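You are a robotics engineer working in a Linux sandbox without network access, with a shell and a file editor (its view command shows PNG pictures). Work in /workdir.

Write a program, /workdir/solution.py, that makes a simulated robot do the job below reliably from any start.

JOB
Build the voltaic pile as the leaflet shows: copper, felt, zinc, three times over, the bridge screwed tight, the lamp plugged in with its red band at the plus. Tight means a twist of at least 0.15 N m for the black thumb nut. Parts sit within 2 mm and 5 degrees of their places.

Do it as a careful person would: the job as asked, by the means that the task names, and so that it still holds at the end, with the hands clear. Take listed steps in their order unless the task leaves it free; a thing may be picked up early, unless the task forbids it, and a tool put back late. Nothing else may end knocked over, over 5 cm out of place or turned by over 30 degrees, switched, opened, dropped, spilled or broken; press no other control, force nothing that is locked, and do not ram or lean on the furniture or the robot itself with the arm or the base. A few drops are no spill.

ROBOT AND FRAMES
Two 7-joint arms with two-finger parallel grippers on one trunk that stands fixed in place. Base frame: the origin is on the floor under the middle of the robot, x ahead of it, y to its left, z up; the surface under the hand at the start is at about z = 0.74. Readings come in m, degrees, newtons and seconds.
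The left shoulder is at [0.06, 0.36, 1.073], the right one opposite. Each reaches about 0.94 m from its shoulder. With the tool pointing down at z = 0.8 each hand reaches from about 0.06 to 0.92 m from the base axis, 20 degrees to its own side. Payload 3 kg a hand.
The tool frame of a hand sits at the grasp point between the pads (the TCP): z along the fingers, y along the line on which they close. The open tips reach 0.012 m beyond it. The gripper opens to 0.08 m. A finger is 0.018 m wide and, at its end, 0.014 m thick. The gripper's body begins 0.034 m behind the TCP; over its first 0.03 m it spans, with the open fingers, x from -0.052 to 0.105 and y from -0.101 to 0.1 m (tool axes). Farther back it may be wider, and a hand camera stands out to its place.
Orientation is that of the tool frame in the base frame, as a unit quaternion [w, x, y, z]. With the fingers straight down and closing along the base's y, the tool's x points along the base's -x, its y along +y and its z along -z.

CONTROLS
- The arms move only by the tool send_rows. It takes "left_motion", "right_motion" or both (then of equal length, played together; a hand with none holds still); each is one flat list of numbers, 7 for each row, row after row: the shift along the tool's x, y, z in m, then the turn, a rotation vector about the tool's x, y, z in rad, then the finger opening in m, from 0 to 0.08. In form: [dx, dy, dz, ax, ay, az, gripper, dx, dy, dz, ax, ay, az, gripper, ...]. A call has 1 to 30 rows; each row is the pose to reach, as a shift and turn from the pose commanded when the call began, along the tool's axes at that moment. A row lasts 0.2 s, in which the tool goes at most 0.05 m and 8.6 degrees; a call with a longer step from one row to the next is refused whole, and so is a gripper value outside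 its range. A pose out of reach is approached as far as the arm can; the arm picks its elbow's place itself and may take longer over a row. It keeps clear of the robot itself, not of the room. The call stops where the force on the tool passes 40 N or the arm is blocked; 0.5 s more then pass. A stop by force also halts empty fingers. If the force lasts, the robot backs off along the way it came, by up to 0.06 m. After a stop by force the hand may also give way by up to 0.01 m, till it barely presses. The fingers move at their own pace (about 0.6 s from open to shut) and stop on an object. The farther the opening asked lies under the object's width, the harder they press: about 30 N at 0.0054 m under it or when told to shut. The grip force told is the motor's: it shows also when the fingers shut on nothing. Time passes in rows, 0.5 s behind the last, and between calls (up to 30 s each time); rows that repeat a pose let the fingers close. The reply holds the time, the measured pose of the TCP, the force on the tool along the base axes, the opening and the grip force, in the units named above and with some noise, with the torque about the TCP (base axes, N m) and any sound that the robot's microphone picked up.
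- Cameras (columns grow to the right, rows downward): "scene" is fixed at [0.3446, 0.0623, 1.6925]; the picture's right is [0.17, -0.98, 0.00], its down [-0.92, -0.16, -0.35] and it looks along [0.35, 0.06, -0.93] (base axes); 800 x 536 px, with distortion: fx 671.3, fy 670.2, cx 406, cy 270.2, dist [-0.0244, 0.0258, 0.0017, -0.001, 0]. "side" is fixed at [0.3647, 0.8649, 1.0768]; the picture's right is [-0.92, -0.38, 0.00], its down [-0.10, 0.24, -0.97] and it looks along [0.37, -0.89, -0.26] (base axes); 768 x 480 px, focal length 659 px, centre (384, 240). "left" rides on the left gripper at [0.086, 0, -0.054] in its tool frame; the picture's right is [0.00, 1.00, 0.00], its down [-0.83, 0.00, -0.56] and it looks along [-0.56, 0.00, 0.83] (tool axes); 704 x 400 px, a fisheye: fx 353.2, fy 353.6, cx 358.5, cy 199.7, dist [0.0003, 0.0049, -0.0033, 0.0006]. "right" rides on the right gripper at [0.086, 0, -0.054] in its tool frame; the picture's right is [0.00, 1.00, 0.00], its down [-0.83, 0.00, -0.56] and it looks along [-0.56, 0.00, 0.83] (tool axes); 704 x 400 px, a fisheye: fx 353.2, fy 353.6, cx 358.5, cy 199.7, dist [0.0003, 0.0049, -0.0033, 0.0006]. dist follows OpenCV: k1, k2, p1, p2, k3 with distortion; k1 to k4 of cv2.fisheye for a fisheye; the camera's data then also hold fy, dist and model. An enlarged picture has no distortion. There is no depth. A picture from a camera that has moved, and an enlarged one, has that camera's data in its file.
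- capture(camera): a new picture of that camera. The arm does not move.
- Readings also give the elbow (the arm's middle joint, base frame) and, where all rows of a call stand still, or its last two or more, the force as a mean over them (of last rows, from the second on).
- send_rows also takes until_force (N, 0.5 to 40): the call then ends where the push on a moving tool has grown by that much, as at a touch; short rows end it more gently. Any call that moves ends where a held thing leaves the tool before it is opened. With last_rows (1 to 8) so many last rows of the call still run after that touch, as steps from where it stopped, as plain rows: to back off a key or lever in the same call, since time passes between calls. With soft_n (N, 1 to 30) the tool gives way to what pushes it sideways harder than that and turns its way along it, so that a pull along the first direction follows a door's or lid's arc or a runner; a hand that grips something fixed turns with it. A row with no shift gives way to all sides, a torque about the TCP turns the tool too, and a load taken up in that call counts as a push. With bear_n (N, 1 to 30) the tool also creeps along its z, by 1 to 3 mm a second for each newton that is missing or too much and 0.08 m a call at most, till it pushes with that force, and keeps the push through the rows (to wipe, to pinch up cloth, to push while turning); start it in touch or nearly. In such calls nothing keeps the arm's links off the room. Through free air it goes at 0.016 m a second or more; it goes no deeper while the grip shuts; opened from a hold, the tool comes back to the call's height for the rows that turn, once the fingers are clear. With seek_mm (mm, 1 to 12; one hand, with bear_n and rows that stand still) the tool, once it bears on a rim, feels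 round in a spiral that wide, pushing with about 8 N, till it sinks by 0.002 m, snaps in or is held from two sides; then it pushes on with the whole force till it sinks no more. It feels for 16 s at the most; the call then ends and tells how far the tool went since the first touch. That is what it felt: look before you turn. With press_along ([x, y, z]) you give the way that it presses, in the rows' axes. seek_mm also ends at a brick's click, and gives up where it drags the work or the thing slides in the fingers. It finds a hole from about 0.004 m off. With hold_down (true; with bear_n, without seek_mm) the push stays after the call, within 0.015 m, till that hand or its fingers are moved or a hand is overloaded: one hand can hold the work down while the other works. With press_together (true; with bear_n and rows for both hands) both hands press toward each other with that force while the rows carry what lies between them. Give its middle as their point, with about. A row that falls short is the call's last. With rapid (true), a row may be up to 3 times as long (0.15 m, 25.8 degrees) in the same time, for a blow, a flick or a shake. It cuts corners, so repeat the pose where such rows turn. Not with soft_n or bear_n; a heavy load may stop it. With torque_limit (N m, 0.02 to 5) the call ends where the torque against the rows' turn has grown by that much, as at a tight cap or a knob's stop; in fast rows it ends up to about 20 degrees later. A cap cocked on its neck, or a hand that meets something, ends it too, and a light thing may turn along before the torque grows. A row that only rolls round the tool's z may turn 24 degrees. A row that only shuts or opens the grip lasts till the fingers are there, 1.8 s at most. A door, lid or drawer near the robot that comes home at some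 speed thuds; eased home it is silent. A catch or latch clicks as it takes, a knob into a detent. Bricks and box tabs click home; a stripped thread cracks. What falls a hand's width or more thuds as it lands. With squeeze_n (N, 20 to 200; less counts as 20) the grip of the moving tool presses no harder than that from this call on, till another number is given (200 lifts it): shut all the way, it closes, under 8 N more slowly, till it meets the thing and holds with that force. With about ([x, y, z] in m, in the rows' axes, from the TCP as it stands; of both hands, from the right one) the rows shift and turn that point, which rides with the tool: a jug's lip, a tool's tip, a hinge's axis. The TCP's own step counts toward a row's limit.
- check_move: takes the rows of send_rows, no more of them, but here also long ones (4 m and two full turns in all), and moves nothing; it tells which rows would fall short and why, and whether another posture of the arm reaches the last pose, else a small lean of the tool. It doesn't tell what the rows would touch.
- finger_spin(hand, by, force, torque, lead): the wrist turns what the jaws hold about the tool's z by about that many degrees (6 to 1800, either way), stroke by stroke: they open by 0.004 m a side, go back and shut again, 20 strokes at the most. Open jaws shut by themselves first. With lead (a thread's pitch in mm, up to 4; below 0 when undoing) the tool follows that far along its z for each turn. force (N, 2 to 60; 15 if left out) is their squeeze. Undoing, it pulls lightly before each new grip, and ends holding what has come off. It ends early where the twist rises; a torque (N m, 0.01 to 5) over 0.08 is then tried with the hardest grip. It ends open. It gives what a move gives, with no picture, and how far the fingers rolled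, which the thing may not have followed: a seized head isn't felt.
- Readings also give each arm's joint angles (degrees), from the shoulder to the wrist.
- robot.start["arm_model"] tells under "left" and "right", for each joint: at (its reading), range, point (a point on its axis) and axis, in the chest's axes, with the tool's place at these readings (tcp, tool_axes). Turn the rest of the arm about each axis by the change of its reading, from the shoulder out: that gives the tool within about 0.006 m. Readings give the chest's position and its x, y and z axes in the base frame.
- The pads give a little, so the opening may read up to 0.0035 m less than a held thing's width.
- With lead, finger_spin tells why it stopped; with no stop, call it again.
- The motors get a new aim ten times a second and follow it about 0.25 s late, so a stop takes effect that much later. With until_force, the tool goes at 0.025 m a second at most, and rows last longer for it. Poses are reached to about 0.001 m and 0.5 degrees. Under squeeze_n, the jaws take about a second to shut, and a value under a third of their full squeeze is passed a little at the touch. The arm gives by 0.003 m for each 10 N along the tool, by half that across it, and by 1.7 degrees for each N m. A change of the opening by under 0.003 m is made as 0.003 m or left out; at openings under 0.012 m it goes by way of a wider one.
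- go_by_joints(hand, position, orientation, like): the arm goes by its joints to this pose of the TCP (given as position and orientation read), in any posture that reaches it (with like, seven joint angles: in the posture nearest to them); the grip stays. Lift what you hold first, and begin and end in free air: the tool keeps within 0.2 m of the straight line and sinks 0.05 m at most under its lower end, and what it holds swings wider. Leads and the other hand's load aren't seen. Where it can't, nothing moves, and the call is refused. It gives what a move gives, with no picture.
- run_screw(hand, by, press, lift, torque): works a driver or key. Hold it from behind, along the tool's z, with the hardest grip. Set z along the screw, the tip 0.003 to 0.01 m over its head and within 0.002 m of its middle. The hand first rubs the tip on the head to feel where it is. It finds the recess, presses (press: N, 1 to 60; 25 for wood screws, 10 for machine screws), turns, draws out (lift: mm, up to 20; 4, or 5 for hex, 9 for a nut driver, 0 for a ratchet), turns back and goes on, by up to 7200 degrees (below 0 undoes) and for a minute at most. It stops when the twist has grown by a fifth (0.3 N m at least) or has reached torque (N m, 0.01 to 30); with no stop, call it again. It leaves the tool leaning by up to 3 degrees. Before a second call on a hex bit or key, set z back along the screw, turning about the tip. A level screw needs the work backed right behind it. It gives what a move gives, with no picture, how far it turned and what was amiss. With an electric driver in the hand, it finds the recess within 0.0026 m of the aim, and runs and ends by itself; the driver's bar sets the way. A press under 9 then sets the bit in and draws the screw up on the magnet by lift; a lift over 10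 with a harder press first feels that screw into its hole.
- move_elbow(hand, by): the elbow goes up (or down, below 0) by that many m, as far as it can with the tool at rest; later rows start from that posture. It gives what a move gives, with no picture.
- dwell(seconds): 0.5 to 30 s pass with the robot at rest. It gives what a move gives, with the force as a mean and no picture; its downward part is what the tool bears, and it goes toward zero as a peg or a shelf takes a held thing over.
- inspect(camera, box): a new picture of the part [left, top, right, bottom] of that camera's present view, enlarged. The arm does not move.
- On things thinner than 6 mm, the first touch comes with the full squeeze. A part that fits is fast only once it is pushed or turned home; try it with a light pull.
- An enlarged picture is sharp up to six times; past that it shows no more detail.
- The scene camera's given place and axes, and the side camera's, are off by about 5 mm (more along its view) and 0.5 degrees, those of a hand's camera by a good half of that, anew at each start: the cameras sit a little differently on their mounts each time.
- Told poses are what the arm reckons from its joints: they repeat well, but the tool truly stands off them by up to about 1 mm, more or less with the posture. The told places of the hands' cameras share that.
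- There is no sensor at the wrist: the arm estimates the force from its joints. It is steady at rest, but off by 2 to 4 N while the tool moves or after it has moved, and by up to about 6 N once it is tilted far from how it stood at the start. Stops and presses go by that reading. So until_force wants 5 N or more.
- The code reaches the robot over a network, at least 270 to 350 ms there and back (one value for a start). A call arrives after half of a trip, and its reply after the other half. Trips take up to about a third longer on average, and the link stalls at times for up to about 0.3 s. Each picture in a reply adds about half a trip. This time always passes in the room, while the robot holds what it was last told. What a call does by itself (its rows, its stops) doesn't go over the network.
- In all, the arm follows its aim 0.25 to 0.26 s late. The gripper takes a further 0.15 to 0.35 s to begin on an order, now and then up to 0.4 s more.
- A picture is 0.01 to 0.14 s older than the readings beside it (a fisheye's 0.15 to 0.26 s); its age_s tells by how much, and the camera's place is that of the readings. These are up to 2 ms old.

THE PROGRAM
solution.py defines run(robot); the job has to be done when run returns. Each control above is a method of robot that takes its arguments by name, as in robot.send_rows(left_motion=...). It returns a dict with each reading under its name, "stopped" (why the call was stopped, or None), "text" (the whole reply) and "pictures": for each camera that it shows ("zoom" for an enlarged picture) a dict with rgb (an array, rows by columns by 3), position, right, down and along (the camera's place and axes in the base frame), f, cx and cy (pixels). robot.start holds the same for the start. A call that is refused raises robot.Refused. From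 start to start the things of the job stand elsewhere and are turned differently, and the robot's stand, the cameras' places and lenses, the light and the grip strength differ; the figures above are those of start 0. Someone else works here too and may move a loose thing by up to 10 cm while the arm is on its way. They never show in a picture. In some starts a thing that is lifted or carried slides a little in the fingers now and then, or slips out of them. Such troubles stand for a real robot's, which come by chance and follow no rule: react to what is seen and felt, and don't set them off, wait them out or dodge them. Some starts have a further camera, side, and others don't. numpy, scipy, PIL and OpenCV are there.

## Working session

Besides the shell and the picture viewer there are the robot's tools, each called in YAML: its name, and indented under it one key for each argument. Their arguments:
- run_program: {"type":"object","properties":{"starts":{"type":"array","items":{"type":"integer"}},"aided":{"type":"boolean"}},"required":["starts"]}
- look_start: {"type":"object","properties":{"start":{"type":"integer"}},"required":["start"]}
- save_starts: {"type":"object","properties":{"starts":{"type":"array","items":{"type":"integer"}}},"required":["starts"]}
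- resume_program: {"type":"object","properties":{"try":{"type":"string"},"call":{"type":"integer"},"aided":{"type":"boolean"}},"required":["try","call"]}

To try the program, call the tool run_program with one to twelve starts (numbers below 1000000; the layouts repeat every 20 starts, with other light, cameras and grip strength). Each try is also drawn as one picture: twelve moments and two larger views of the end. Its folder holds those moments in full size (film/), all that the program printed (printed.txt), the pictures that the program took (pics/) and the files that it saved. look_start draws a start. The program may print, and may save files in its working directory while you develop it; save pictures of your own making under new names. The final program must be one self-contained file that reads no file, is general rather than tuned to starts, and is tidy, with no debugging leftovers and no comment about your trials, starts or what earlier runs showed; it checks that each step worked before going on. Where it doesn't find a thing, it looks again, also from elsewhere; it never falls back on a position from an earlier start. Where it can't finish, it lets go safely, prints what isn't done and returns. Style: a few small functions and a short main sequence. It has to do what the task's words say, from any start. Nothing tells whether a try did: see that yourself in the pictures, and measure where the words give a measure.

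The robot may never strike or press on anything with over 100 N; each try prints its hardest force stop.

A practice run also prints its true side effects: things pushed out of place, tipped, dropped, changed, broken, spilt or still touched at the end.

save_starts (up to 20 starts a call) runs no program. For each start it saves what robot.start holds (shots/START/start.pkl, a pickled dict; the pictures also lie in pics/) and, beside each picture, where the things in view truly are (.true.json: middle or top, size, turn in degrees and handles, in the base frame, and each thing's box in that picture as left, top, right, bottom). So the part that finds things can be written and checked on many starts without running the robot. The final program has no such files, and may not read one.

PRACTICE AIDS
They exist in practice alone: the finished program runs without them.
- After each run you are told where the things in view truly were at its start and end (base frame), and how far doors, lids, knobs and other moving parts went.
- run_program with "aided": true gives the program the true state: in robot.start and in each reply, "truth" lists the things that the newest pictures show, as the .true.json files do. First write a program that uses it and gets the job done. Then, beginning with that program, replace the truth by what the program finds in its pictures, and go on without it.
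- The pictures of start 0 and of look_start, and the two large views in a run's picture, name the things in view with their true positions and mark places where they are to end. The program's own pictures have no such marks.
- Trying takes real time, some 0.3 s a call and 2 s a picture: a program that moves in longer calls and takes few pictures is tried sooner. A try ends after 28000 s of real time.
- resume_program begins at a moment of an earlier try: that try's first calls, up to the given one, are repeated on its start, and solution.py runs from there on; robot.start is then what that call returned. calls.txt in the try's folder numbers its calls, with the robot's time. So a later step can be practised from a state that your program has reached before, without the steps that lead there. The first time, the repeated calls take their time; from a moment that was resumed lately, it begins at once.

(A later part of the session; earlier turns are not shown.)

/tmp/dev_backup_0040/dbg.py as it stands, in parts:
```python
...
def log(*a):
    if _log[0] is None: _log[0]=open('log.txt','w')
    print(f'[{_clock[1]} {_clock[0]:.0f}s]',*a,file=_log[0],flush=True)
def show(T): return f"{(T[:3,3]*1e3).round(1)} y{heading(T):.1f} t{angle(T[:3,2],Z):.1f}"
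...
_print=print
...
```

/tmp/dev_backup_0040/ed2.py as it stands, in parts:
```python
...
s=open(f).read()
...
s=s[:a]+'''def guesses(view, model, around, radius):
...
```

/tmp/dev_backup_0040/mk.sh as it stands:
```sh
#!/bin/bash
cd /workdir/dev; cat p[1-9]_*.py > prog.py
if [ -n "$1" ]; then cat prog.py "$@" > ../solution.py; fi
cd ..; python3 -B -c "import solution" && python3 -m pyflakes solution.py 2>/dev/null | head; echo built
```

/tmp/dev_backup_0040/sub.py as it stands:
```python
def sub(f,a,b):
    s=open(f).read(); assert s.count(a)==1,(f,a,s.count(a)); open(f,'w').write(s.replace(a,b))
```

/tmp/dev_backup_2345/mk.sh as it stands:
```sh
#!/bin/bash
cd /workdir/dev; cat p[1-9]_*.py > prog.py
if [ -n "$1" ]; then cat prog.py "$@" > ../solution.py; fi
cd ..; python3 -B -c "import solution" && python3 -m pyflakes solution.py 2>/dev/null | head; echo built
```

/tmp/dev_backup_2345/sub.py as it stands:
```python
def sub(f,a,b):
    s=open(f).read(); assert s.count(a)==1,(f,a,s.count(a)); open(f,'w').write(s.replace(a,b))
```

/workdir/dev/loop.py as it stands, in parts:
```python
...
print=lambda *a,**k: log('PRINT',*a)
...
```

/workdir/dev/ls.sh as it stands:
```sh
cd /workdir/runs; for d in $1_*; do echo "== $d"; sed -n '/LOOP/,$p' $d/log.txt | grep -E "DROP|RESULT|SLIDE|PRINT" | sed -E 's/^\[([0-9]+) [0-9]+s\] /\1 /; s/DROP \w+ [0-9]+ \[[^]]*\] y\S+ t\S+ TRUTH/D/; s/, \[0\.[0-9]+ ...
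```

```bash
cd /workdir/dev; python3 - <<'E'
from sub import sub
sub('dbg.py',"    print(f'[{_clock[1]}","    _print(f'[{_clock[1]}")
E
./mk.sh dbg.py loop.py; cd ..; python3 -B -c "
import solution as s,os
os.chdir('/tmp'); s.print('x'); print(open('log.txt').read())"
```

```text
built
[0 0s] PRINT x
```

run_program:
  starts: [1,8,16]
  aided: true

```text
start 1: the program ran to its end; ended at 1589 s after 715 calls; force stops 0; side effects: none; picture: runs/059_start1/film.png
truly, at the start (base frame, m): pile stand middle [0.568, 0.141, 0.78], turned -29.0 degrees; copper disc middle [0.695, 0.385, 0.759], turned -91.0 degrees; felt disc middle [0.551, 0.388, 0.76], turned -91.0 degrees; zinc disc middle [0.562, -0.077, 0.759], turned -89.0 degrees; copper disc middle [0.55, 0.312, 0.759], turned -91.0 degrees; felt disc middle [0.706, -0.074, 0.76], turned -89.0 degrees; zinc disc middle [0.622, 0.31, 0.759], turned -91.0 degrees; copper disc middle [0.634, -0.075, 0.759], turned -89.0 degrees; felt disc middle [0.694, 0.309, 0.76], turned -91.0 degrees; zinc disc middle [0.623, 0.386, 0.759], turned -91.0 degrees; brass bridge middle [0.686, -0.142, 0.759], turned 1.0 degrees; black thumb nut middle [0.69, -0.185, 0.755], turned 144.0 degrees; black thumb nut middle [0.611, -0.195, 0.755], turned 13.0 degrees; lamp plug middle [0.467, -0.128, 0.75], turned -96.0 degrees; fittings board middle [0.635, -0.128, 0.753], turned -89.0 degrees; disc board middle [0.623, 0.348, 0.75], turned -91.0 degrees
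truly, at the end (base frame, m): pile stand middle [0.568, 0.141, 0.78], turned -29.0 degrees; copper disc middle [0.514, 0.172, 0.795], turned -119.0 degrees; felt disc middle [0.514, 0.171, 0.772], turned -121.0 degrees; zinc disc middle [0.514, 0.172, 0.791], turned -79.0 degrees; copper disc middle [0.514, 0.171, 0.781], turned -112.0 degrees; felt disc middle [0.514, 0.171, 0.8], turned -45.0 degrees; zinc disc middle [0.513, 0.172, 0.777], turned -116.0 degrees; copper disc middle [0.513, 0.171, 0.767], turned -67.0 degrees; felt disc middle [0.514, 0.172, 0.786], turned -124.0 degrees; zinc disc middle [0.514, 0.172, 0.805], turned -130.0 degrees; brass bridge middle [0.78, -0.148, 0.742], turned -95.0 degrees; black thumb nut middle [0.684, -0.251, 0.747], turned 115.0 degrees; black thumb nut middle [0.611, -0.195, 0.755], turned 13.0 degrees; lamp plug middle [0.467, -0.128, 0.75], turned -96.0 degrees; fittings board middle [0.635, -0.128, 0.753], turned -89.0 degrees; tape measure middle [0.95, -0.38, 0.773], turned -70.0 degrees
FAIL bridge 12 ([0.78, -0.148, 0.742], -95.0, 0, [0.74, 0.744])

start 8: the program ran to its end; ended at 1885 s after 817 calls; force stops 0; side effects: none; picture: runs/059_start8/film.png
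truly, at the start (base frame, m): pile stand middle [0.643, 0.107, 0.78], turned -16.0 degrees; copper disc middle [0.687, 0.404, 0.759], turned -78.0 degrees; felt disc middle [0.546, 0.373, 0.76], turned -78.0 degrees; zinc disc middle [0.563, -0.072, 0.759], turned -90.0 degrees; copper disc middle [0.562, 0.299, 0.759], turned -78.0 degrees; felt disc middle [0.707, -0.072, 0.76], turned -90.0 degrees; zinc disc middle [0.632, 0.314, 0.759], turned -78.0 degrees; copper disc middle [0.635, -0.072, 0.759], turned -90.0 degrees; felt disc middle [0.703, 0.329, 0.76], turned -78.0 degrees; zinc disc middle [0.616, 0.389, 0.759], turned -78.0 degrees; brass bridge middle [0.685, -0.14, 0.759], turned 0.0 degrees; black thumb nut middle [0.683, -0.19, 0.755], turned -122.0 degrees; black thumb nut middle [0.625, -0.194, 0.755], turned -90.0 degrees; lamp plug middle [0.497, -0.091, 0.75], turned -159.0 degrees; disc board middle [0.624, 0.351, 0.75], turned -78.0 degrees; fittings board middle [0.635, -0.125, 0.753], turned -90.0 degrees
truly, at the end (base frame, m): pile stand middle [0.643, 0.107, 0.78], turned -16.0 degrees; copper disc middle [0.583, 0.125, 0.795], turned -119.0 degrees; felt disc middle [0.583, 0.125, 0.786], turned -115.0 degrees; zinc disc middle [0.584, 0.125, 0.777], turned -61.0 degrees; copper disc middle [0.583, 0.125, 0.781], turned -104.0 degrees; felt disc middle [0.583, 0.125, 0.8], turned -41.0 degrees; zinc disc middle [0.583, 0.125, 0.805], turned -98.0 degrees; copper disc middle [0.583, 0.125, 0.767], turned -69.0 degrees; felt disc middle [0.584, 0.125, 0.772], turned -104.0 degrees; zinc disc middle [0.584, 0.124, 0.791], turned -101.0 degrees; brass bridge middle [0.774, -0.128, 0.742], turned 73.0 degrees; black thumb nut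 middle [0.682, -0.193, 0.755], turned -123.0 degrees; black thumb nut middle [0.625, -0.197, 0.755], turned -91.0 degrees; lamp plug middle [0.497, -0.091, 0.75], turned -159.0 degrees; fittings board middle [0.635, -0.128, 0.753], turned -91.0 degrees; tape measure middle [0.95, -0.38, 0.773], turned -70.0 degrees
FAIL bridge 14 ([0.774, -0.128, 0.742], 73.0, 180, [0.74, 0.744])

start 16: the program ran to its end; ended at 2475 s after 970 calls; force stops 2, the hardest at 40 N; side effects: volta bridge was dropped, not set down; picture: runs/059_start16/film.png
truly, at the start (base frame, m): pile stand middle [0.567, 0.051, 0.78], turned -169.0 degrees; copper disc middle [0.709, 0.348, 0.759], turned -87.0 degrees; felt disc middle [0.566, 0.34, 0.76], turned -87.0 degrees; zinc disc middle [0.563, -0.122, 0.759], turned -90.0 degrees; copper disc middle [0.57, 0.264, 0.759], turned -87.0 degrees; felt disc middle [0.707, -0.122, 0.76], turned -90.0 degrees; zinc disc middle [0.642, 0.268, 0.759], turned -87.0 degrees; copper disc middle [0.635, -0.122, 0.759], turned -90.0 degrees; felt disc middle [0.714, 0.272, 0.76], turned -87.0 degrees; zinc disc middle [0.637, 0.344, 0.759], turned -87.0 degrees; brass bridge middle [0.685, -0.19, 0.759], turned 0.0 degrees; black thumb nut middle [0.61, -0.252, 0.755], turned 47.0 degrees; black thumb nut middle [0.604, -0.203, 0.755], turned -45.0 degrees; lamp plug middle [0.504, -0.221, 0.754], turned 149.0 degrees; fittings board middle [0.635, -0.175, 0.753], turned -90.0 degrees; disc board middle [0.64, 0.306, 0.75], turned -87.0 degrees
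truly, at the end (base frame, m): pile stand middle [0.567, 0.051, 0.78], turned -169.0 degrees; copper disc middle [0.627, 0.064, 0.781], turned -121.0 degrees; felt disc middle [0.627, 0.063, 0.772], turned -113.0 degrees; zinc disc middle [0.627, 0.063, 0.791], turned -82.0 degrees; copper disc middle [0.628, 0.063, 0.795], turned -102.0 degrees; felt disc middle [0.627, 0.063, 0.8], turned -48.0 degrees; zinc disc middle [0.627, 0.063, 0.777], turned -110.0 degrees; copper disc middle [0.627, 0.063, 0.767], turned -73.0 degrees; felt disc middle [0.627, 0.063, 0.786], turned -126.0 degrees; zinc disc middle [0.627, 0.063, 0.805], turned -115.0 degrees; brass bridge middle [0.448, -0.294, 0.742], turned 9.0 degrees; black thumb nut middle [0.617, -0.274, 0.751], turned 33.0 degrees; black thumb nut middle [0.616, -0.249, 0.755], turned -46.0 degrees; lamp plug middle [0.502, -0.22, 0.75], turned -33.0 degrees; orange t-shirt middle [0.589, 0.647, 0.771], its own corners (two of the hem, then the upper outer ends) [[0.621, 0.658, 0.749], [0.595, 0.665, 0.741], [0.531, 0.733, 0.741], [0.616, 0.547, 0.742]], the middle of its top edge [0.545, 0.63, 0.742], 21% lying open; disc board middle [0.64, 0.306, 0.75], turned -87.0 degrees
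```

```bash
cd /workdir/dev; bash ls.sh 059
```

```text
== 059_start1
260 D ([0.6, -0.002, 0.742], 27.0, 180)
   266 SLIDE0 [602.4 -3.5 748.4] y27.3 t50.0 TRUTH ([0.6, -0.002, 0.742], 27.0, 180)
   266 SLIDE way [-15.32 12.86 0. ] cost 0.0 [597.2 0.1 771.4] y-75.0 t180.0
   276 SLIDE1 TRUTH None
   288 1 ok tries 2 calls 28
319 D ([0.653, -0.049, 0.753], -40.0, 15)
   335 PRINT Step 10: the fingers didn't close well on the bridge.
   349 3 ok tries 2 calls 30
377 D ([0.562, 0.046, 0.742], -38.0, 180)
   384 SLIDE0 [563.6 45. 742.1] y141.7 t11.7 TRUTH ([0.562, 0.046, 0.742], -38.0, 180)
   384 SLIDE way [ 3.47 -19.7 0. ] cost 0.0 [565.9 33.7 760.5] y-75.0 t180.0
   395 SLIDE1 TRUTH None
   402 SLIDE0 [568.7 25.3 741.9] y142.1 t6.3 TRUTH None
   402 SLIDE way [ 3.47 -19.7 0. ] cost 0.0 [570.9 13.7 759.9] y-75.0 t180.0
   413 SLIDE1 TRUTH None
   420 SLIDE0 [573.2 5.2 741.9] y142.1 t6.6 TRUTH None
   420 SLIDE way [18.79 6.84 0. ] cost 0.0 [584.6 9.5 759.9] y-75.0 t180.0
   430 SLIDE1 TRUTH None
   444 5 ok tries 4 calls 67
451 D ([0.683, -0.113, 0.756], 18.0, 166)
   460 SLIDE0 [ 685.5 -113.7 752.2] y18.6 t11.2 TRUTH ([0.683, -0.113, 0.756], 18.0, 166)
   460 SLIDE way [-50. 0. 0.] cost 0.0 [ 673.7 -113.3 772.6] y90.0 t180.0
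   470 SLIDE1 TRUTH ([0.655, -0.112, 0.75], 17.0, 180)
   481 6 ok tries 2 calls 30
545 D ([0.714, -0.117, 0.756], 149.0, 148)
   552 SLIDE0 [ 715.3 -118.6 754.1] y149.7 t31.4 TRUTH ([0.714, -0.117, 0.756], 149.0, 148)
   552 SLIDE way [-15.32 12.86 0. ] cost 0.0 [ 708. -111.1 775.6] y60.0 t180.0
   561 SLIDE1 TRUTH ([0.708, -0.108, 0.75], 153.0, 180)
   576 10 ok tries 2 calls 31
606 D ([0.73, -0.149, 0.75], -101.0, 0)
   614 SLIDE0 [ 731.6 -149.6 748. ] y78.6 t0.0 TRUTH ([0.73, -0.149, 0.75], -101.0, 0)
   614 SLIDE way [10. 17.32 0. ] cost 0.2 [ 737.6 -139.2 764. ] y15.0 t180.0
   623 SLIDE1 TRUTH ([0.738, -0.137, 0.75], -101.0, 0)
   629 SLIDE0 [ 739.6 -138.1 749.4] y79.0 t3.1 TRUTH ([0.738, -0.137, 0.75], -101.0, 0)
   629 SLIDE way [ 10. -17.32 0. ] cost 0.2 [ 745.7 -148.5 766.9] y15.0 t180.0
   638 SLIDE1 TRUTH ([0.748, -0.15, 0.75], -100.0, 21)
   644 SLIDE0 [ 748.4 -150.4 746.7] y78.9 t19.6 TRUTH ([0.748, -0.15, 0.75], -100.0, 21)
   644 SLIDE way [15.32 12.86 0. ] cost 0.7 [ 754.6 -143.1 768.7] y-0.0 t165.0
   653 SLIDE1 TRUTH ([0.758, -0.141, 0.747], -95.0, 16)
   659 SLIDE0 [ 759. -142.3 744.5] y84.3 t15.3 TRUTH ([0.758, -0.141, 0.747], -95.0, 16)
   659 SLIDE way [10. 17.32 0. ] cost 0.2 [ 765.3 -132.2 765. ] y15.0 t180.0
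   668 SLIDE1 TRUTH ([0.767, -0.131, 0.742], -95.0, 0)
   674 SLIDE0 [ 768. -132.1 742.3] y85.3 t3.0 TRUTH ([0.767, -0.131, 0.742], -95.0, 0)
   674 SLIDE way [ 3.47 -19.7 0. ] cost 0.2 [ 770. -144. 760.6] y15.0 t180.0
   683 SLIDE1 TRUTH ([0.771, -0.15, 0.742], -96.0, 0)
   689 SLIDE0 [ 772.5 -150.5 740. ] y84.7 t0.0 TRUTH ([0.771, -0.15, 0.742], -96.0, 0)
   689 SLIDE way [ 3.47 19.7 0. ] cost 0.2 [ 774.6 -138.7 756. ] y15.0 t180.0
   698 SLIDE1 TRUTH ([0.776, -0.131, 0.742], -95.0, 0)
   704 SLIDE0 [ 777.6 -131.7 740. ] y84.8 t0.0 TRUTH ([0.776, -0.131, 0.742], -95.0, 0)
   704 SLIDE way [ 3.47 -19.7 0. ] cost 0.2 [ 779.7 -143.5 756. ] y15.0 t180.0
   713 SLIDE1 TRUTH ([0.78, -0.148, 0.742], -95.0, 0)
   713 12 FAIL tries 7 calls 107
7 plain
== 059_start16
306 D ([0.578, -0.04, 0.742], 0.0, 180)
   316 SLIDE0 [578.3 -41.3 741.7] y0.3 t8.2 TRUTH ([0.578, -0.04, 0.742], 0.0, 180)
   316 SLIDE way [-46.98 -17.1 0. ] cost 0.0 [567.1 -45.1 759.3] y75.0 t180.0
   325 SLIDE1 TRUTH ([0.533, -0.056, 0.742], 0.0, 180)
   333 SLIDE0 [532.2 -57.1 741.9] y0.3 t5.5 TRUTH ([0.533, -0.056, 0.742], 0.0, 180)
   333 SLIDE way [-32.89 -11.97 0. ] cost 0.0 [520.9 -61.3 760.1] y-90.0 t180.0
   344 SLIDE1 TRUTH None
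   356 3 ok tries 3 calls 50
363 D ([0.649, -0.164, 0.759], 57.0, 90)
   372 SLIDE0 [ 650.5 -166.4 759. ] y46.5 t90.0 TRUTH ([0.649, -0.164, 0.759], 57.0, 90)
   372 SLIDE way [-10. 17.32 0. ] cost 0.0 [ 648.8 -165.3 782. ] y60.0 t180.0
   381 SLIDE1 TRUTH ([0.645, -0.159, 0.75], 66.0, 180)
   392 4 ok tries 2 calls 29
400 D ([0.619, -0.052, 0.742], -10.0, 180)
   406 SLIDE0 [618.6 -52.8 740. ] y169.5 t0.0 TRUTH ([0.619, -0.052, 0.742], -10.0, 180)
   406 SLIDE way [32.89 11.97 0. ] cost 0.0 [629.9 -48.7 756. ] y75.0 t180.0
   415 SLIDE1 TRUTH None
   427 5 ok tries 2 calls 27
501 D ([0.654, -0.028, 0.742], -168.0, 0)
   508 SLIDE0 [653.4 -29.7 743. ] y11.9 t11.8 TRUTH ([0.654, -0.028, 0.742], -168.0, 0)
   508 SLIDE way [ 46.98 -17.1 0. ] cost 0.1 [664.4 -33.3 761.8] y-45.0 t180.0
   518 SLIDE1 TRUTH ([0.696, -0.044, 0.742], -168.0, 0)
   532 9 ok tries 2 calls 31
   536 PRINT harness the part slipped out of the fingers
678 D ([0.624, -0.184, 0.759], 60.0, 80)
   687 SLIDE0 [ 621.3 -183. 766.7] y58.2 t63.6 TRUTH ([0.624, -0.184, 0.759], 60.0, 80)
   687 SLIDE way [50. 0. 0.] cost 0.0 [ 628.2 -183.8 791.1] y60.0 t180.0
   696 SLIDE1 TRUTH ([0.63, -0.187, 0.75], 55.0, 0)
   791 17 ok tries 2 calls 113
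798 D ([0.616, -0.017, 0.742], 12.0, 0)
   807 SLIDE0 [615.4 -17.9 742.2] y12.1 t5.4 TRUTH ([0.616, -0.017, 0.742], 12.0, 0)
   807 SLIDE way [ 46.98 -17.1 0. ] cost 0.0 [626.5 -21.8 760.2] y75.0 t180.0
   816 SLIDE1 TRUTH ([0.662, -0.033, 0.742], 12.0, 0)
   829 18 ok tries 2 calls 31
   854 PRINT harness the part slipped out of the fingers
   865 SLIDE0 [ 677.1 -185.7 759. ] y-89.1 t90.0 TRUTH ([0.676, -0.185, 0.759], -97.0, 90)
   865 SLIDE way [ 10. -17.32 0. ] cost 0.0 [ 675.1 -185.5 782. ] y60.0 t180.0
   874 SLIDE1 TRUTH ([0.684, -0.192, 0.75], -97.0, 180)
   886 20 ok tries 2 calls 32
   907 PRINT harness the part slipped out of the fingers
   916 PRINT Step 10: the hand met something on its way to the bridge.
   927 22 ok tries 2 calls 20
   931 PRINT harness the part slipped out of the fingers
17 plain
== 059_start8
   275 PRINT harness the part slipped out of the fingers
292 D ([0.613, 0.083, 0.762], -13.0, 0)
   298 SLIDE0 [610.9 81.5 763.2] y166.0 t7.6 TRUTH ([0.613, 0.083, 0.762], -13.0, 0)
   298 SLIDE way [ -3.47 -19.7 0. ] cost 0.0 [608.8 70. 782.3] y90.0 t180.0
   307 SLIDE1 TRUTH ([0.609, 0.065, 0.762], -13.0, 0)
   321 2 ok tries 2 calls 29
385 D ([0.649, 0.019, 0.742], 155.0, 180)
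   394 SLIDE0 [647.7 18. 740.9] y154.4 t5.3 TRUTH ([0.649, 0.019, 0.742], 155.0, 180)
   394 SLIDE way [ 10. -17.32 0. ] cost 0.0 [653.7 7.8 758. ] y-75.0 t180.0
   404 SLIDE1 TRUTH ([0.66, 0.003, 0.742], 155.0, 180)
   414 SLIDE0 [658.8 1.2 741.5] y154.2 t4.9 TRUTH ([0.66, 0.003, 0.742], 155.0, 180)
   414 SLIDE way [-20. 0. 0.] cost 0.0 [646.9 1.3 759.2] y-75.0 t180.0
   424 SLIDE1 TRUTH None
   438 6 ok tries 3 calls 53
445 D ([0.645, 0.004, 0.742], 150.0, 0)
   452 SLIDE0 [644.2 3.5 746.9] y149.5 t39.5 TRUTH ([0.645, 0.004, 0.742], 150.0, 0)
   452 SLIDE way [-50. 0. 0.] cost 0.0 [634.3 2.4 769.1] y-75.0 t180.0
   462 SLIDE1 TRUTH ([0.597, 0.004, 0.742], 150.0, 0)
   472 SLIDE0 [595.9 2.6 742.2] y149.3 t6.4 TRUTH ([0.597, 0.004, 0.742], 150.0, 0)
   472 SLIDE way [-18.79 6.84 0. ] cost 0.0 [584.8 6.9 760.2] y-75.0 t180.0
   483 SLIDE1 TRUTH ([0.579, 0.01, 0.742], 150.0, 0)
   491 SLIDE0 [578.1 8.8 742. ] y149.3 t6.6 TRUTH ([0.579, 0.01, 0.742], 150.0, 0)
   491 SLIDE way [18.79 -6.84 0. ] cost 0.0 [589.4 4.9 760. ] y75.0 t180.0
   500 SLIDE1 TRUTH ([0.596, 0.004, 0.742], 150.0, 0)
   507 SLIDE0 [595.2 3.3 741.5] y149.4 t6.7 TRUTH ([0.596, 0.004, 0.742], 150.0, 0)
   507 SLIDE way [-18.79 6.84 0. ] cost 0.0 [583.8 7.1 759.1] y-75.0 t180.0
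   518 SLIDE1 TRUTH ([0.578, 0.01, 0.742], 150.0, 0)
   534 7 ok tries 5 calls 89
632 D ([0.642, -0.114, 0.75], -157.0, 180)
   645 PRINT Step 10: the fingers didn't close well on the bridge.
   658 12 ok tries 2 calls 26
665 D ([0.63, 0.023, 0.742], -28.0, 180)
   672 SLIDE0 [628.4 22. 741.7] y151.7 t5.8 TRUTH ([0.63, 0.023, 0.742], -28.0, 180)
   672 SLIDE way [ 10. -17.32 0. ] cost 0.0 [634.5 11.8 759.2] y-75.0 t180.0
   682 SLIDE1 TRUTH None
   699 13 ok tries 2 calls 34
707 D ([0.792, -0.088, 0.742], 73.0, 180)
   714 SLIDE0 [791.2 -88.8 740. ] y73.2 t0.0 TRUTH ([0.792, -0.088, 0.742], 73.0, 180)
   714 SLIDE way [-18.79 -6.84 0. ] cost 0.2 [779.9 -92.9 756. ] y15.0 t180.0
   723 SLIDE1 TRUTH None
   730 SLIDE0 [773.8 -95.3 741.2] y73.3 t2.1 TRUTH None
   730 SLIDE way [ -3.47 -19.7 0. ] cost 0.2 [ 771.6 -107.2 758.4] y15.0 t180.0
   739 SLIDE1 TRUTH ([0.772, -0.113, 0.742], 73.0, 180)
   746 SLIDE0 [ 769.9 -115.9 748.5] y73.0 t13.8 TRUTH ([0.772, -0.113, 0.742], 73.0, 180)
   746 SLIDE way [ 3.47 -19.7 0. ] cost 0.2 [ 771.6 -127.1 770.4] y15.0 t180.0
   755 SLIDE1 TRUTH ([0.776, -0.131, 0.742], 73.0, 180)
   761 SLIDE0 [ 775.3 -131.7 740. ] y73.0 t0.0 TRUTH ([0.776, -0.131, 0.742], 73.0, 180)
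   761 SLIDE way [-3.47 19.7 0. ] cost 0.2 [ 773.2 -119.9 756. ] y15.0 t180.0
   770 SLIDE1 TRUTH ([0.774, -0.112, 0.742], 73.0, 180)
   776 SLIDE0 [ 772.4 -114.5 746.6] y72.8 t11.9 TRUTH ([0.774, -0.112, 0.742], 73.0, 180)
   776 SLIDE way [-3.47 19.7 0. ] cost 0.1 [ 770. -102.7 767.2] y30.0 t180.0
   785 SLIDE1 TRUTH None
   791 SLIDE0 [770.4 -93.2 742.3] y73.5 t3.9 TRUTH None
   791 SLIDE way [ -3.47 -19.7 0. ] cost 0.2 [ 768.2 -105. 760.9] y15.0 t180.0
   800 SLIDE1 TRUTH ([0.77, -0.111, 0.742], 73.0, 180)
   806 SLIDE0 [ 768.3 -113.8 748. ] y73.4 t12.9 TRUTH ([0.77, -0.111, 0.742], 73.0, 180)
   806 SLIDE way [ 3.47 -19.7 0. ] cost 0.2 [ 769.9 -125.1 769.1] y15.0 t180.0
   815 SLIDE1 TRUTH ([0.774, -0.128, 0.742], 73.0, 180)
   815 14 FAIL tries 7 calls 108
9 plain
```

```bash
cd /workdir; ls; ls dev | head -100; md5sum solution.py dev/final_0250.py; wc -l dev/p?*.py; cat dev/mk.sh
```

```text
dev
pics
runs
shots
solution.py
start0
v
ba1.pkl
ba1.py
ba2.py
ba3.py
bat.py
cal.pkl
cs.py
dbg.py
drop.py
e.py
e1.py
e10.py
e11.py
e12.py
e13.py
e14.py
e15.py
e16.py
e17.py
e18.py
e19.py
e2.py
e20.py
e21.py
e22.py
e23.py
e24.py
e3.py
e4.py
e5.py
e6.py
e7.py
e8.py
e9.py
ed1.py
ed2.py
ed3.py
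ed4.py
ed5.py
ev1.py
ev10.py
ev11.py
ev2.py
ev3.py
ev4.py
ev5.py
ev6.py
ev7.py
ev8.py
ev9.py
final_0250.py
fixR.pkl
lib0.py
lint.py
loop.py
ls.sh
m1.py
marg.py
mc.py
mk.sh
mkres.py
old
p1_geometry.py
p2_models.py
p3_vision.py
p4_arm.py
p5_bench.py
p6_job.py
plan.py
prog.py
prog_old.py
px.py
refind.py
res.py
show.py
sub.py
summ.py
t.py
t1.py
t2.py
t3.py
t4.py
tools.py
v57.py
vis0.py
w1.py
w2.py
x1.py
x2.py
x3.py
x5.py
x6.py
x7.py
x8.py
xlib.py
711418d1454b847da1169815329dfdcd  solution.py
81de3dba2e14521f502ef195e276f22b  dev/final_0250.py
    93 dev/p1_geometry.py
   227 dev/p2_models.py
   222 dev/p3_vision.py
   246 dev/p4_arm.py
   333 dev/p5_bench.py
   300 dev/p6_job.py
    28 dev/plan.py
  1421 dev/prog.py
  1304 dev/prog_old.py
    18 dev/px.py
  4192 total
#!/bin/bash
cd /workdir/dev; cat p[1-9]_*.py > prog.py
if [ -n "$1" ]; then cat prog.py "$@" > ../solution.py; fi
cd ..; python3 -B -c "import solution" && python3 -m pyflakes solution.py 2>/dev/null | head; echo built
```

```bash
cd /workdir; cp dev/final_0250.py solution.py; cat dev/p1_geometry.py dev/p2_models.py
```

```text
"""Builds the voltaic pile: nine discs, the bridge, two thumb nuts and the lamp plug.

Everything is found with the hand cameras, by fitting small models of the parts to the pictures.
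Poses are 4 x 4 matrices in metres; the models are written in millimetres.
"""
from collections import Counter
from contextlib import suppress
from dataclasses import dataclass, field, replace
from itertools import product

import cv2
import numpy as np
from scipy.ndimage import maximum_filter
from scipy.optimize import least_squares
from scipy.spatial.transform import Rotation

MM = 0.001
TABLE = 0.74
TWIST = 0.25       # N m for the nuts, well over the 0.15 asked for
X, Y, Z = np.eye(3)
inv = np.linalg.inv


class Mishap(Exception):
    """A step didn't go as planned."""


# ---------------------------------------------------------------- poses

def pose(position=(0, 0, 0), rotation=np.eye(3)):
    T = np.eye(4)
    T[:3, :3], T[:3, 3] = rotation, position
    return T


def shift(x=0, y=0, z=0):
    """A shift in millimetres."""
    return pose(np.array([x, y, z]) * MM)


def turn(axis, degrees):
    return pose(rotation=Rotation.from_euler(axis, degrees, degrees=True).as_matrix())


def nudge(T, steps, axes=np.eye(3)):
    """T shifted (mm) and turned (degrees) about its own origin; steps holds six numbers or rows of six."""
    steps = np.asarray(steps, float)
    out = np.tile(T, steps.shape[:-1] + (1, 1))
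    out[..., :3, 3] += steps[..., :3] @ axes.T * MM
    out[..., :3, :3] = Rotation.from_rotvec(steps[..., 3:] @ axes.T, degrees=True).as_matrix() @ T[:3, :3]
    return out


def difference(A, B):
    """The nudge that takes pose A to pose B."""
    return np.r_[(B[:3, 3] - A[:3, 3]) / MM, Rotation.from_matrix(B[:3, :3] @ A[:3, :3].T).as_rotvec(degrees=True)]


def carry(T, points):
    """Points moved by a pose, or by each of a stack of poses."""
    return points @ np.swapaxes(T[..., :3, :3], -1, -2) + T[..., None, :3, 3]


def unit(v):
    return v / (np.linalg.norm(v, axis=-1, keepdims=True) + 1e-12)


def angle(a, b):
    return np.degrees(np.arccos(np.clip(np.sum(a * b, -1), -1, 1)))


def gap(A, B):
    """How far two poses differ, in mm and in degrees."""
    return np.linalg.norm(difference(A, B).reshape(2, 3), axis=1)


def apart(A, B):
    """The level distance between two poses, in mm."""
    return np.hypot(*(A[:2, 3] - B[:2, 3])) / MM


def heading(T):
    """The turn about the vertical, told by the pose's y axis."""
    return np.degrees(np.arctan2(-T[..., 0, 1], T[..., 1, 1]))


def levelled(T, within=180, axis=None):
    """T with that axis, or else its steepest, set upright, if that takes less than so many degrees."""
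    axis = T[:3, axis or np.argmax(abs(T[2, :3]))]
    axis = axis * (1 if axis[2] > -0.1 else -1)
    return nudge(T, [0, 0, 0, *unit(np.cross(axis, Z)) * angle(axis, Z)]) if angle(axis, Z) < within else T


# ---------------------------------------------------------------- models of the things
# An edge row: point, tangent, a normal that must face the camera, one that must face away,
# the colour by which the inside differs (zero: any), and an outward offset for rounded edges.
# A paint row: point, normal, area and colour class.

ANY, LIGHTER, REDDER = np.zeros(3), np.ones(3) / 1.7, np.array([0.8, -0.4, -0.4])
GREY, DARK, BLACK, PALE, BLUE, COPPER, BRASS, RED = range(8)
FACES = (X, -X, Y, -Y, Z, -Z)

POST_X, STUD_X, SOCKET_X = -62, 12, 78   # along the stand, whose origin is the middle of its top
PLATE_TOP, POST_TOP = 4.5, 59
ON_POST = 9.5                            # so far down the post a disc is safe to let go
STAND_TOP, BOARD_TOP, PEG_TOP, HOLDER_TOP = 20, 8, 16.5, 25.5   # over the table
PIN, PITCH, THREAD = 14, 1.25, 8.5       # the plug's pins' length; the nuts' pitch and way down


def line(a, b, colour=ANY, radius=0, front=ANY, back=ANY, step=1.5):
    a, b = np.array(a, float), np.array(b, float)
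    n = max(2, int(np.linalg.norm(b - a) / step))
    points = a + (b - a) * (np.arange(n)[:, None] + 0.5) / n
    return np.hstack([points * MM, np.tile([*unit(b - a), *front, *back, *colour, radius * MM], (n, 1))])


def rod(a, b, radius, colour=ANY, step=1.5, front=ANY, back=ANY):
    return np.vstack([line(*ends, colour, radius, front, back, step) for ends in ((a, b), (b, a))])


def ring(centre, radius, colour=ANY, n=32, side=None, round_by=0, face=ANY):
    """A level circle; side may limit it to its "near" or "far" half. If it bounds a face, the whole circle
    shows while that face is well in view, or the near half while it isn't."""
    a = np.arange(n) * 2 * np.pi / n
    out = np.column_stack([np.cos(a), np.sin(a), 0 * a])
    slant = 0.4 * out * face.any()
    front, back = {"near": (out, face - slant), "far": (0 * out, out), None: (slant + face, slant - face)}[side]
    tangent = np.cross(face if face.any() else Z, out)
    return np.hstack([(centre + radius * out) * MM, tangent, front, back, np.tile([*colour, round_by * MM], (n, 1))])


def rectangle(x, y, z, colour=ANY, step=2, far_side=False):
    corners = np.array([(-x, -y, z), (x, -y, z), (x, y, z), (-x, y, z), (-x, -y, z)])
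    return np.vstack([line(a, b, colour, back=np.cross(unit(b - a), Z) * far_side, step=step)
                      for a, b in zip(corners, corners[1:])])


def outline(middle, half, corner):
    """The edges of a box with rounded corners, each one visible where it is part of the outline."""
    edges = []
    for front, back in product(FACES, FACES):
        if np.cross(front, back).any():
            centre = middle + (front + back) * np.subtract(half, corner)
            reach = np.cross(front, back) * np.subtract(half, 1.5)
            edges.append(line(centre - reach, centre + reach, ANY, corner, front, back))
    return np.vstack(edges)


def wire(corners, colour):
    points = np.array([(x, y, 0.6) for x, y in corners])
    return np.vstack([rod(a + 3 * unit(b - a), b - 3 * unit(b - a), 0.7, colour, 2.5)
                      for a, b in zip(points, points[1:])])


def patch(centre, u, v, colour, step=4.0, weight=1):
    """A painted rectangle with the half sides u and v; it faces along u x v."""
    nu, nv = (max(1, round(2 * np.linalg.norm(side) / step)) for side in (u, v))
    normal = np.cross(u, v)
    return np.array([[*(centre + ((2 * i + 1) / nu - 1) * u + ((2 * j + 1) / nv - 1) * v) * MM, *unit(normal),
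                      weight * 4 * np.linalg.norm(normal) / (nu * nv), colour]
                     for i in range(nu) for j in range(nv)])


def round_patch(centre, inner, outer, colour, weight=1, up=1):
    rows = patch(np.array(centre, float), outer * X, up * outer * Y, colour, outer / 5, weight)
    radius = np.linalg.norm(rows[:, :3] / MM - centre, axis=1)
    return rows[(radius > inner) & (radius < outer)]


def block(x, y, z=0):
    return np.array(list(product((-x, x), (-y, y), (0, z)))) * MM


def drum(radius, z=0):
    return np.array([(radius * np.cos(a), radius * np.sin(a), h) for a in np.arange(0, 6.2, 0.3) for h in (0, z)]) * MM


def area(radius):
    return np.vstack([drum(r) for r in range(0, radius + 1, 10)])


@dataclass
class Model:
    edges: np.ndarray
    paint: np.ndarray
    half: tuple                 # half the size of its body, mm
    spots: dict                 # the colour classes to look for, each with half the width of its spot
    levels: tuple               # heights over the table at which it may rest, the likeliest first
    symmetry: int = 360         # it is the same after a turn by so many degrees
    rests: tuple = (np.eye(4),)
    middle: np.ndarray = field(default_factory=lambda: np.zeros(3))
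    props: tuple = ()           # poses in which it may end up after a fall, besides its rests

    def centre(self, T):
        return T[:3, :3] @ self.middle * MM + T[:3, 3]

    def body(self):
        x, y, z = self.half
        return (drum(x, 2 * z) if self.symmetry == 1 else block(x, y, 2 * z)) + (self.middle - z * Z) * MM

    def level(self, T):
        """How high its body's lowest point is over the table, in mm."""
        return (carry(T, self.body())[:, 2].min() - TABLE) / MM

    def turnings(self, rest, step):
        """The turns about the vertical in which it looks different when it rests that way."""
        return range(0, self.symmetry if abs(rest[2, 2]) > 0.9 else 360, step)

    def turned_like(self, T, other):
        """Of the poses that look the same as T, the one that is nearest to the other."""
        return T @ turn("z", self.symmetry * round(heading(inv(T) @ other) / self.symmetry))

    def squashed(self, width):
        """A soft thing as it looks between jaws that are so far apart."""
        edges = self.edges.copy()
        edges[:, 1] *= width / (2 * self.half[1])
        return replace(self, edges=edges)


def propped(half_width, *degrees):
    """Poses of a flat thing that is raised on one edge."""
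    return tuple(shift(z=half_width * abs(np.sin(np.radians(a)))) @ turn("x", a) for a in degrees)


def disc_model(colour, thickness, bulge):
    """A washer whose rim is rounded by bulge."""
    rim, foot = (thickness - 0.5) * Z, ring(0.5 * Z, 21.5, n=64, side="near", round_by=0.45)
    foot[:, 8] = -0.35     # from steeply above it merges with the rim
    edges = np.vstack([ring(rim, 21.5, n=64, side="far", round_by=bulge), foot, ring(thickness * Z, 4.53),
                       ring(thickness * Z, 21.5, n=16, side="near"), ring(rim, 22, n=16, side="near")])
    return Model(edges, round_patch(thickness * Z, 5, 22, colour), (22, 22, thickness / 2), {colour: 21},
                 (PEG_TOP, 0, BOARD_TOP, STAND_TOP), 1, middle=thickness / 2 * Z, props=propped(22, 55))


def nut_model():
    """A knurled head on a narrow collar."""
    collar = ring(0 * Z, 7.3, n=24, side="near", face=-Z)
    collar[:, 8] = -1     # from above the head hides it
    edges = [collar, ring(0 * Z, 7.3, face=-Z), rod(5 * Z, 13.4 * Z, 12.9, step=0.8)]
    paint = [patch(12 * out + 9 * Z, 4.7 * np.cross(Z, out), 4.5 * Z, DARK)
             for out in (turn("z", a)[:3, 0] for a in range(0, 360, 45))]
    for up, head, bore in ((1, 14 * Z, 14 * Z), (-1, 4.4 * Z, 0 * Z)):
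        edges += [ring(head, 12, n=48, face=up * Z), ring(head, 12.7, n=24, side="near", face=up * Z),
                  ring(bore, 4.35, -LIGHTER, 40, face=up * Z)]
        paint += [round_patch(head, 4.5, 12, GREY, up=up), round_patch(bore, 0, 3.8, BLACK, up=up)]
    rests = (np.eye(4), shift(z=14) @ turn("y", 180), shift(-9, 0, 12.5) @ turn("y", 90))
    return Model(np.vstack(edges), np.vstack(paint), (12.5, 12.5, 7), {GREY: 13, BLACK: 4},
                 (BOARD_TOP, 0, STAND_TOP), 1, rests, 7 * Z)


def bridge_model():
    """A flat strip with a hole near each end."""
    edges = np.vstack([outline(2 * Z, (50.85, 10.9, 2), 0.5), rectangle(50.6, 10.8, 3.8, step=4),
                       ring((-36.9, 0, 4), 4.7), ring((36.9, 0, 4), 4.7)])
    paint = np.vstack([patch(4 * Z, 51 * X, 11 * Y, BRASS)]
                      + [patch(11 * side * Y + 2 * Z, 2 * side * Z, 51 * X, BRASS) for side in (1, -1)])
    paint = paint[np.hypot(abs(paint[:, 0]) - 37 * MM, paint[:, 1]) > 5 * MM]
    return Model(edges, paint, (51, 11, 2), {BRASS: 25}, (PEG_TOP, 0, BOARD_TOP, STAND_TOP), 180, middle=2 * Z,
                 props=propped(11, 50, 90))


def plug_model():
    """The origin lies between the roots of the pins, z points to the lamp and y to the red band."""
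    def banded(rows):
        return (rows[:, 1] > 10.9 * MM) & (rows[:, 2] > 8.3 * MM)

    half, middle = np.array([10.45, 18, 11]), 11 * Z
    body, band = outline(middle, half, 1.15), outline(middle, half, 0.4)
    edges = [body[~banded(body)], band[banded(band)], rod(24.5 * Z, 29 * Z, 4, REDDER, 1),
             line((-9, 10.9, 22), (9, 10.9, 22), REDDER, front=Z), line((9, 18, 8.3), (-9, 18, 8.3), REDDER, front=Y)]
    for s in (1, -1):
        edges += [rod((0, y, -6), (0, y, -12), 2, ANY, 0.7, s * X - 1.3 * Z, -s * X) for y in (-9.5, 9.5)]
        edges += [line(*[(10.45 * s, 10.9, 21), (10.45 * s, 10.9, 9.5)][::s], REDDER, front=s * X, step=1),
                  line(*[(10.45 * s, 11.5, 8.3), (10.45 * s, 17, 8.3)][::s], REDDER, front=s * X, step=1)]
    paint = np.vstack([patch(middle + face * half, np.roll(face, 1) * half, np.cross(face, np.roll(face, 1)) * half,
                             PALE, 4.5) for face in FACES])
    paint[banded(paint), 6:] = paint[banded(paint), 6:] * [2, 0] + [0, RED]
    lamp = [patch(28 * Z + 3 * out, 3 * np.cross(Z, out), 4 * Z, RED, weight=2) for out in FACES[:4]]
    lying = [shift(-11 * s, 0, 10.45) @ turn("y", 90 * s) for s in (1, -1)]
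    lying += [shift(0, 11 * s, 18) @ turn("x", 90 * s) for s in (1, -1)]
    return Model(np.vstack(edges), np.vstack([paint, *lamp]), tuple(half), {RED: 6},
                 (0, BOARD_TOP, STAND_TOP, HOLDER_TOP), 360, (shift(z=HOLDER_TOP), *lying), middle)


def stand_model():
    """Its two wires, far rim, post, sockets, plus sign and lettering."""
    edges = [wire([(-61.1, 18.3), (-55.6, 45), (50, 45), (70.2, 15.7)], REDDER),
             wire([(21.9, -9), (40.1, -30), (60, -28), (70.4, -15.6)], LIGHTER),
             rectangle(109.65, 59.7, -2.5, -LIGHTER, 6, far_side=True),
             rod((POST_X, 0, 25), (POST_X, 0, 52), 4, step=2)]
    edges += [ring((SOCKET_X, y, 0), 3.17, LIGHTER, 16) for y in (-9.5, 9.5)]
    edges += [rod((77.65, 34.5, 0) + 3 * arm, (77.65, 34.5, 0) + 8 * arm, 2, REDDER) for arm in (X, Y, -X, -Y)]
    edges += [rod((x, -45.5, 0), (x, -51.5, 0), 0.85, LIGHTER) for x in (-36.4, -28.5, -16.7, -2.6, 4.8, 7.8, 14.4)]
    edges += [rod((a, y, 0), (b, y, 0), 0.7, LIGHTER) for a, b, y in (
        (-35, -31.5, -51.5), (-31.5, -25.5, -45), (9, 12.5, -51.5), (15.5, 19.5, -51.5), (15.5, 19.5, -45))]
    top = patch(0 * Z, 110 * X, 60 * Y, DARK, 10)
    paint = [top[np.hypot(top[:, 0] - POST_X * MM, top[:, 1]) > 18 * MM],
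             patch(np.array([78, 34.5, 0]), 2 * X, 8 * Y, RED, weight=10),
             patch(np.array([78, 34.5, 0]), 8 * X, 2 * Y, RED, weight=10),
             round_patch((POST_X, 0, PLATE_TOP), 5, 17, BRASS, 2)]
    return Model(np.vstack(edges), np.vstack(paint), (110, 60, 10), {DARK: 70}, (0,), rests=(shift(z=STAND_TOP),),
                 middle=-10 * Z)


def holder_model():
    """The wooden block that takes the plug's pins; the origin is the middle of its top."""
    edges = np.vstack([rectangle(14.9, 21.9, 0)] + [ring((0, y, 0), 3.27, -LIGHTER) for y in (-9.5, 9.5)])
    return Model(edges, None, (15, 22, 9), None, (BOARD_TOP,), 180, middle=-9 * Z)


MODELS = {"copper": disc_model(COPPER, 4, 0.28), "felt": disc_model(BLUE, 6, 0.45), "zinc": disc_model(PALE, 4, 0.28),
          "bridge": bridge_model(), "nut": nut_model(), "plug": plug_model(),
          "stand": stand_model(), "holder": holder_model()}


def solids(kind):
    """A part as sets of points that span its convex pieces."""
    return [MODELS[kind].body()] + [block(2, 11.5, -PIN), drum(4, 33)] * (kind == "plug")
```

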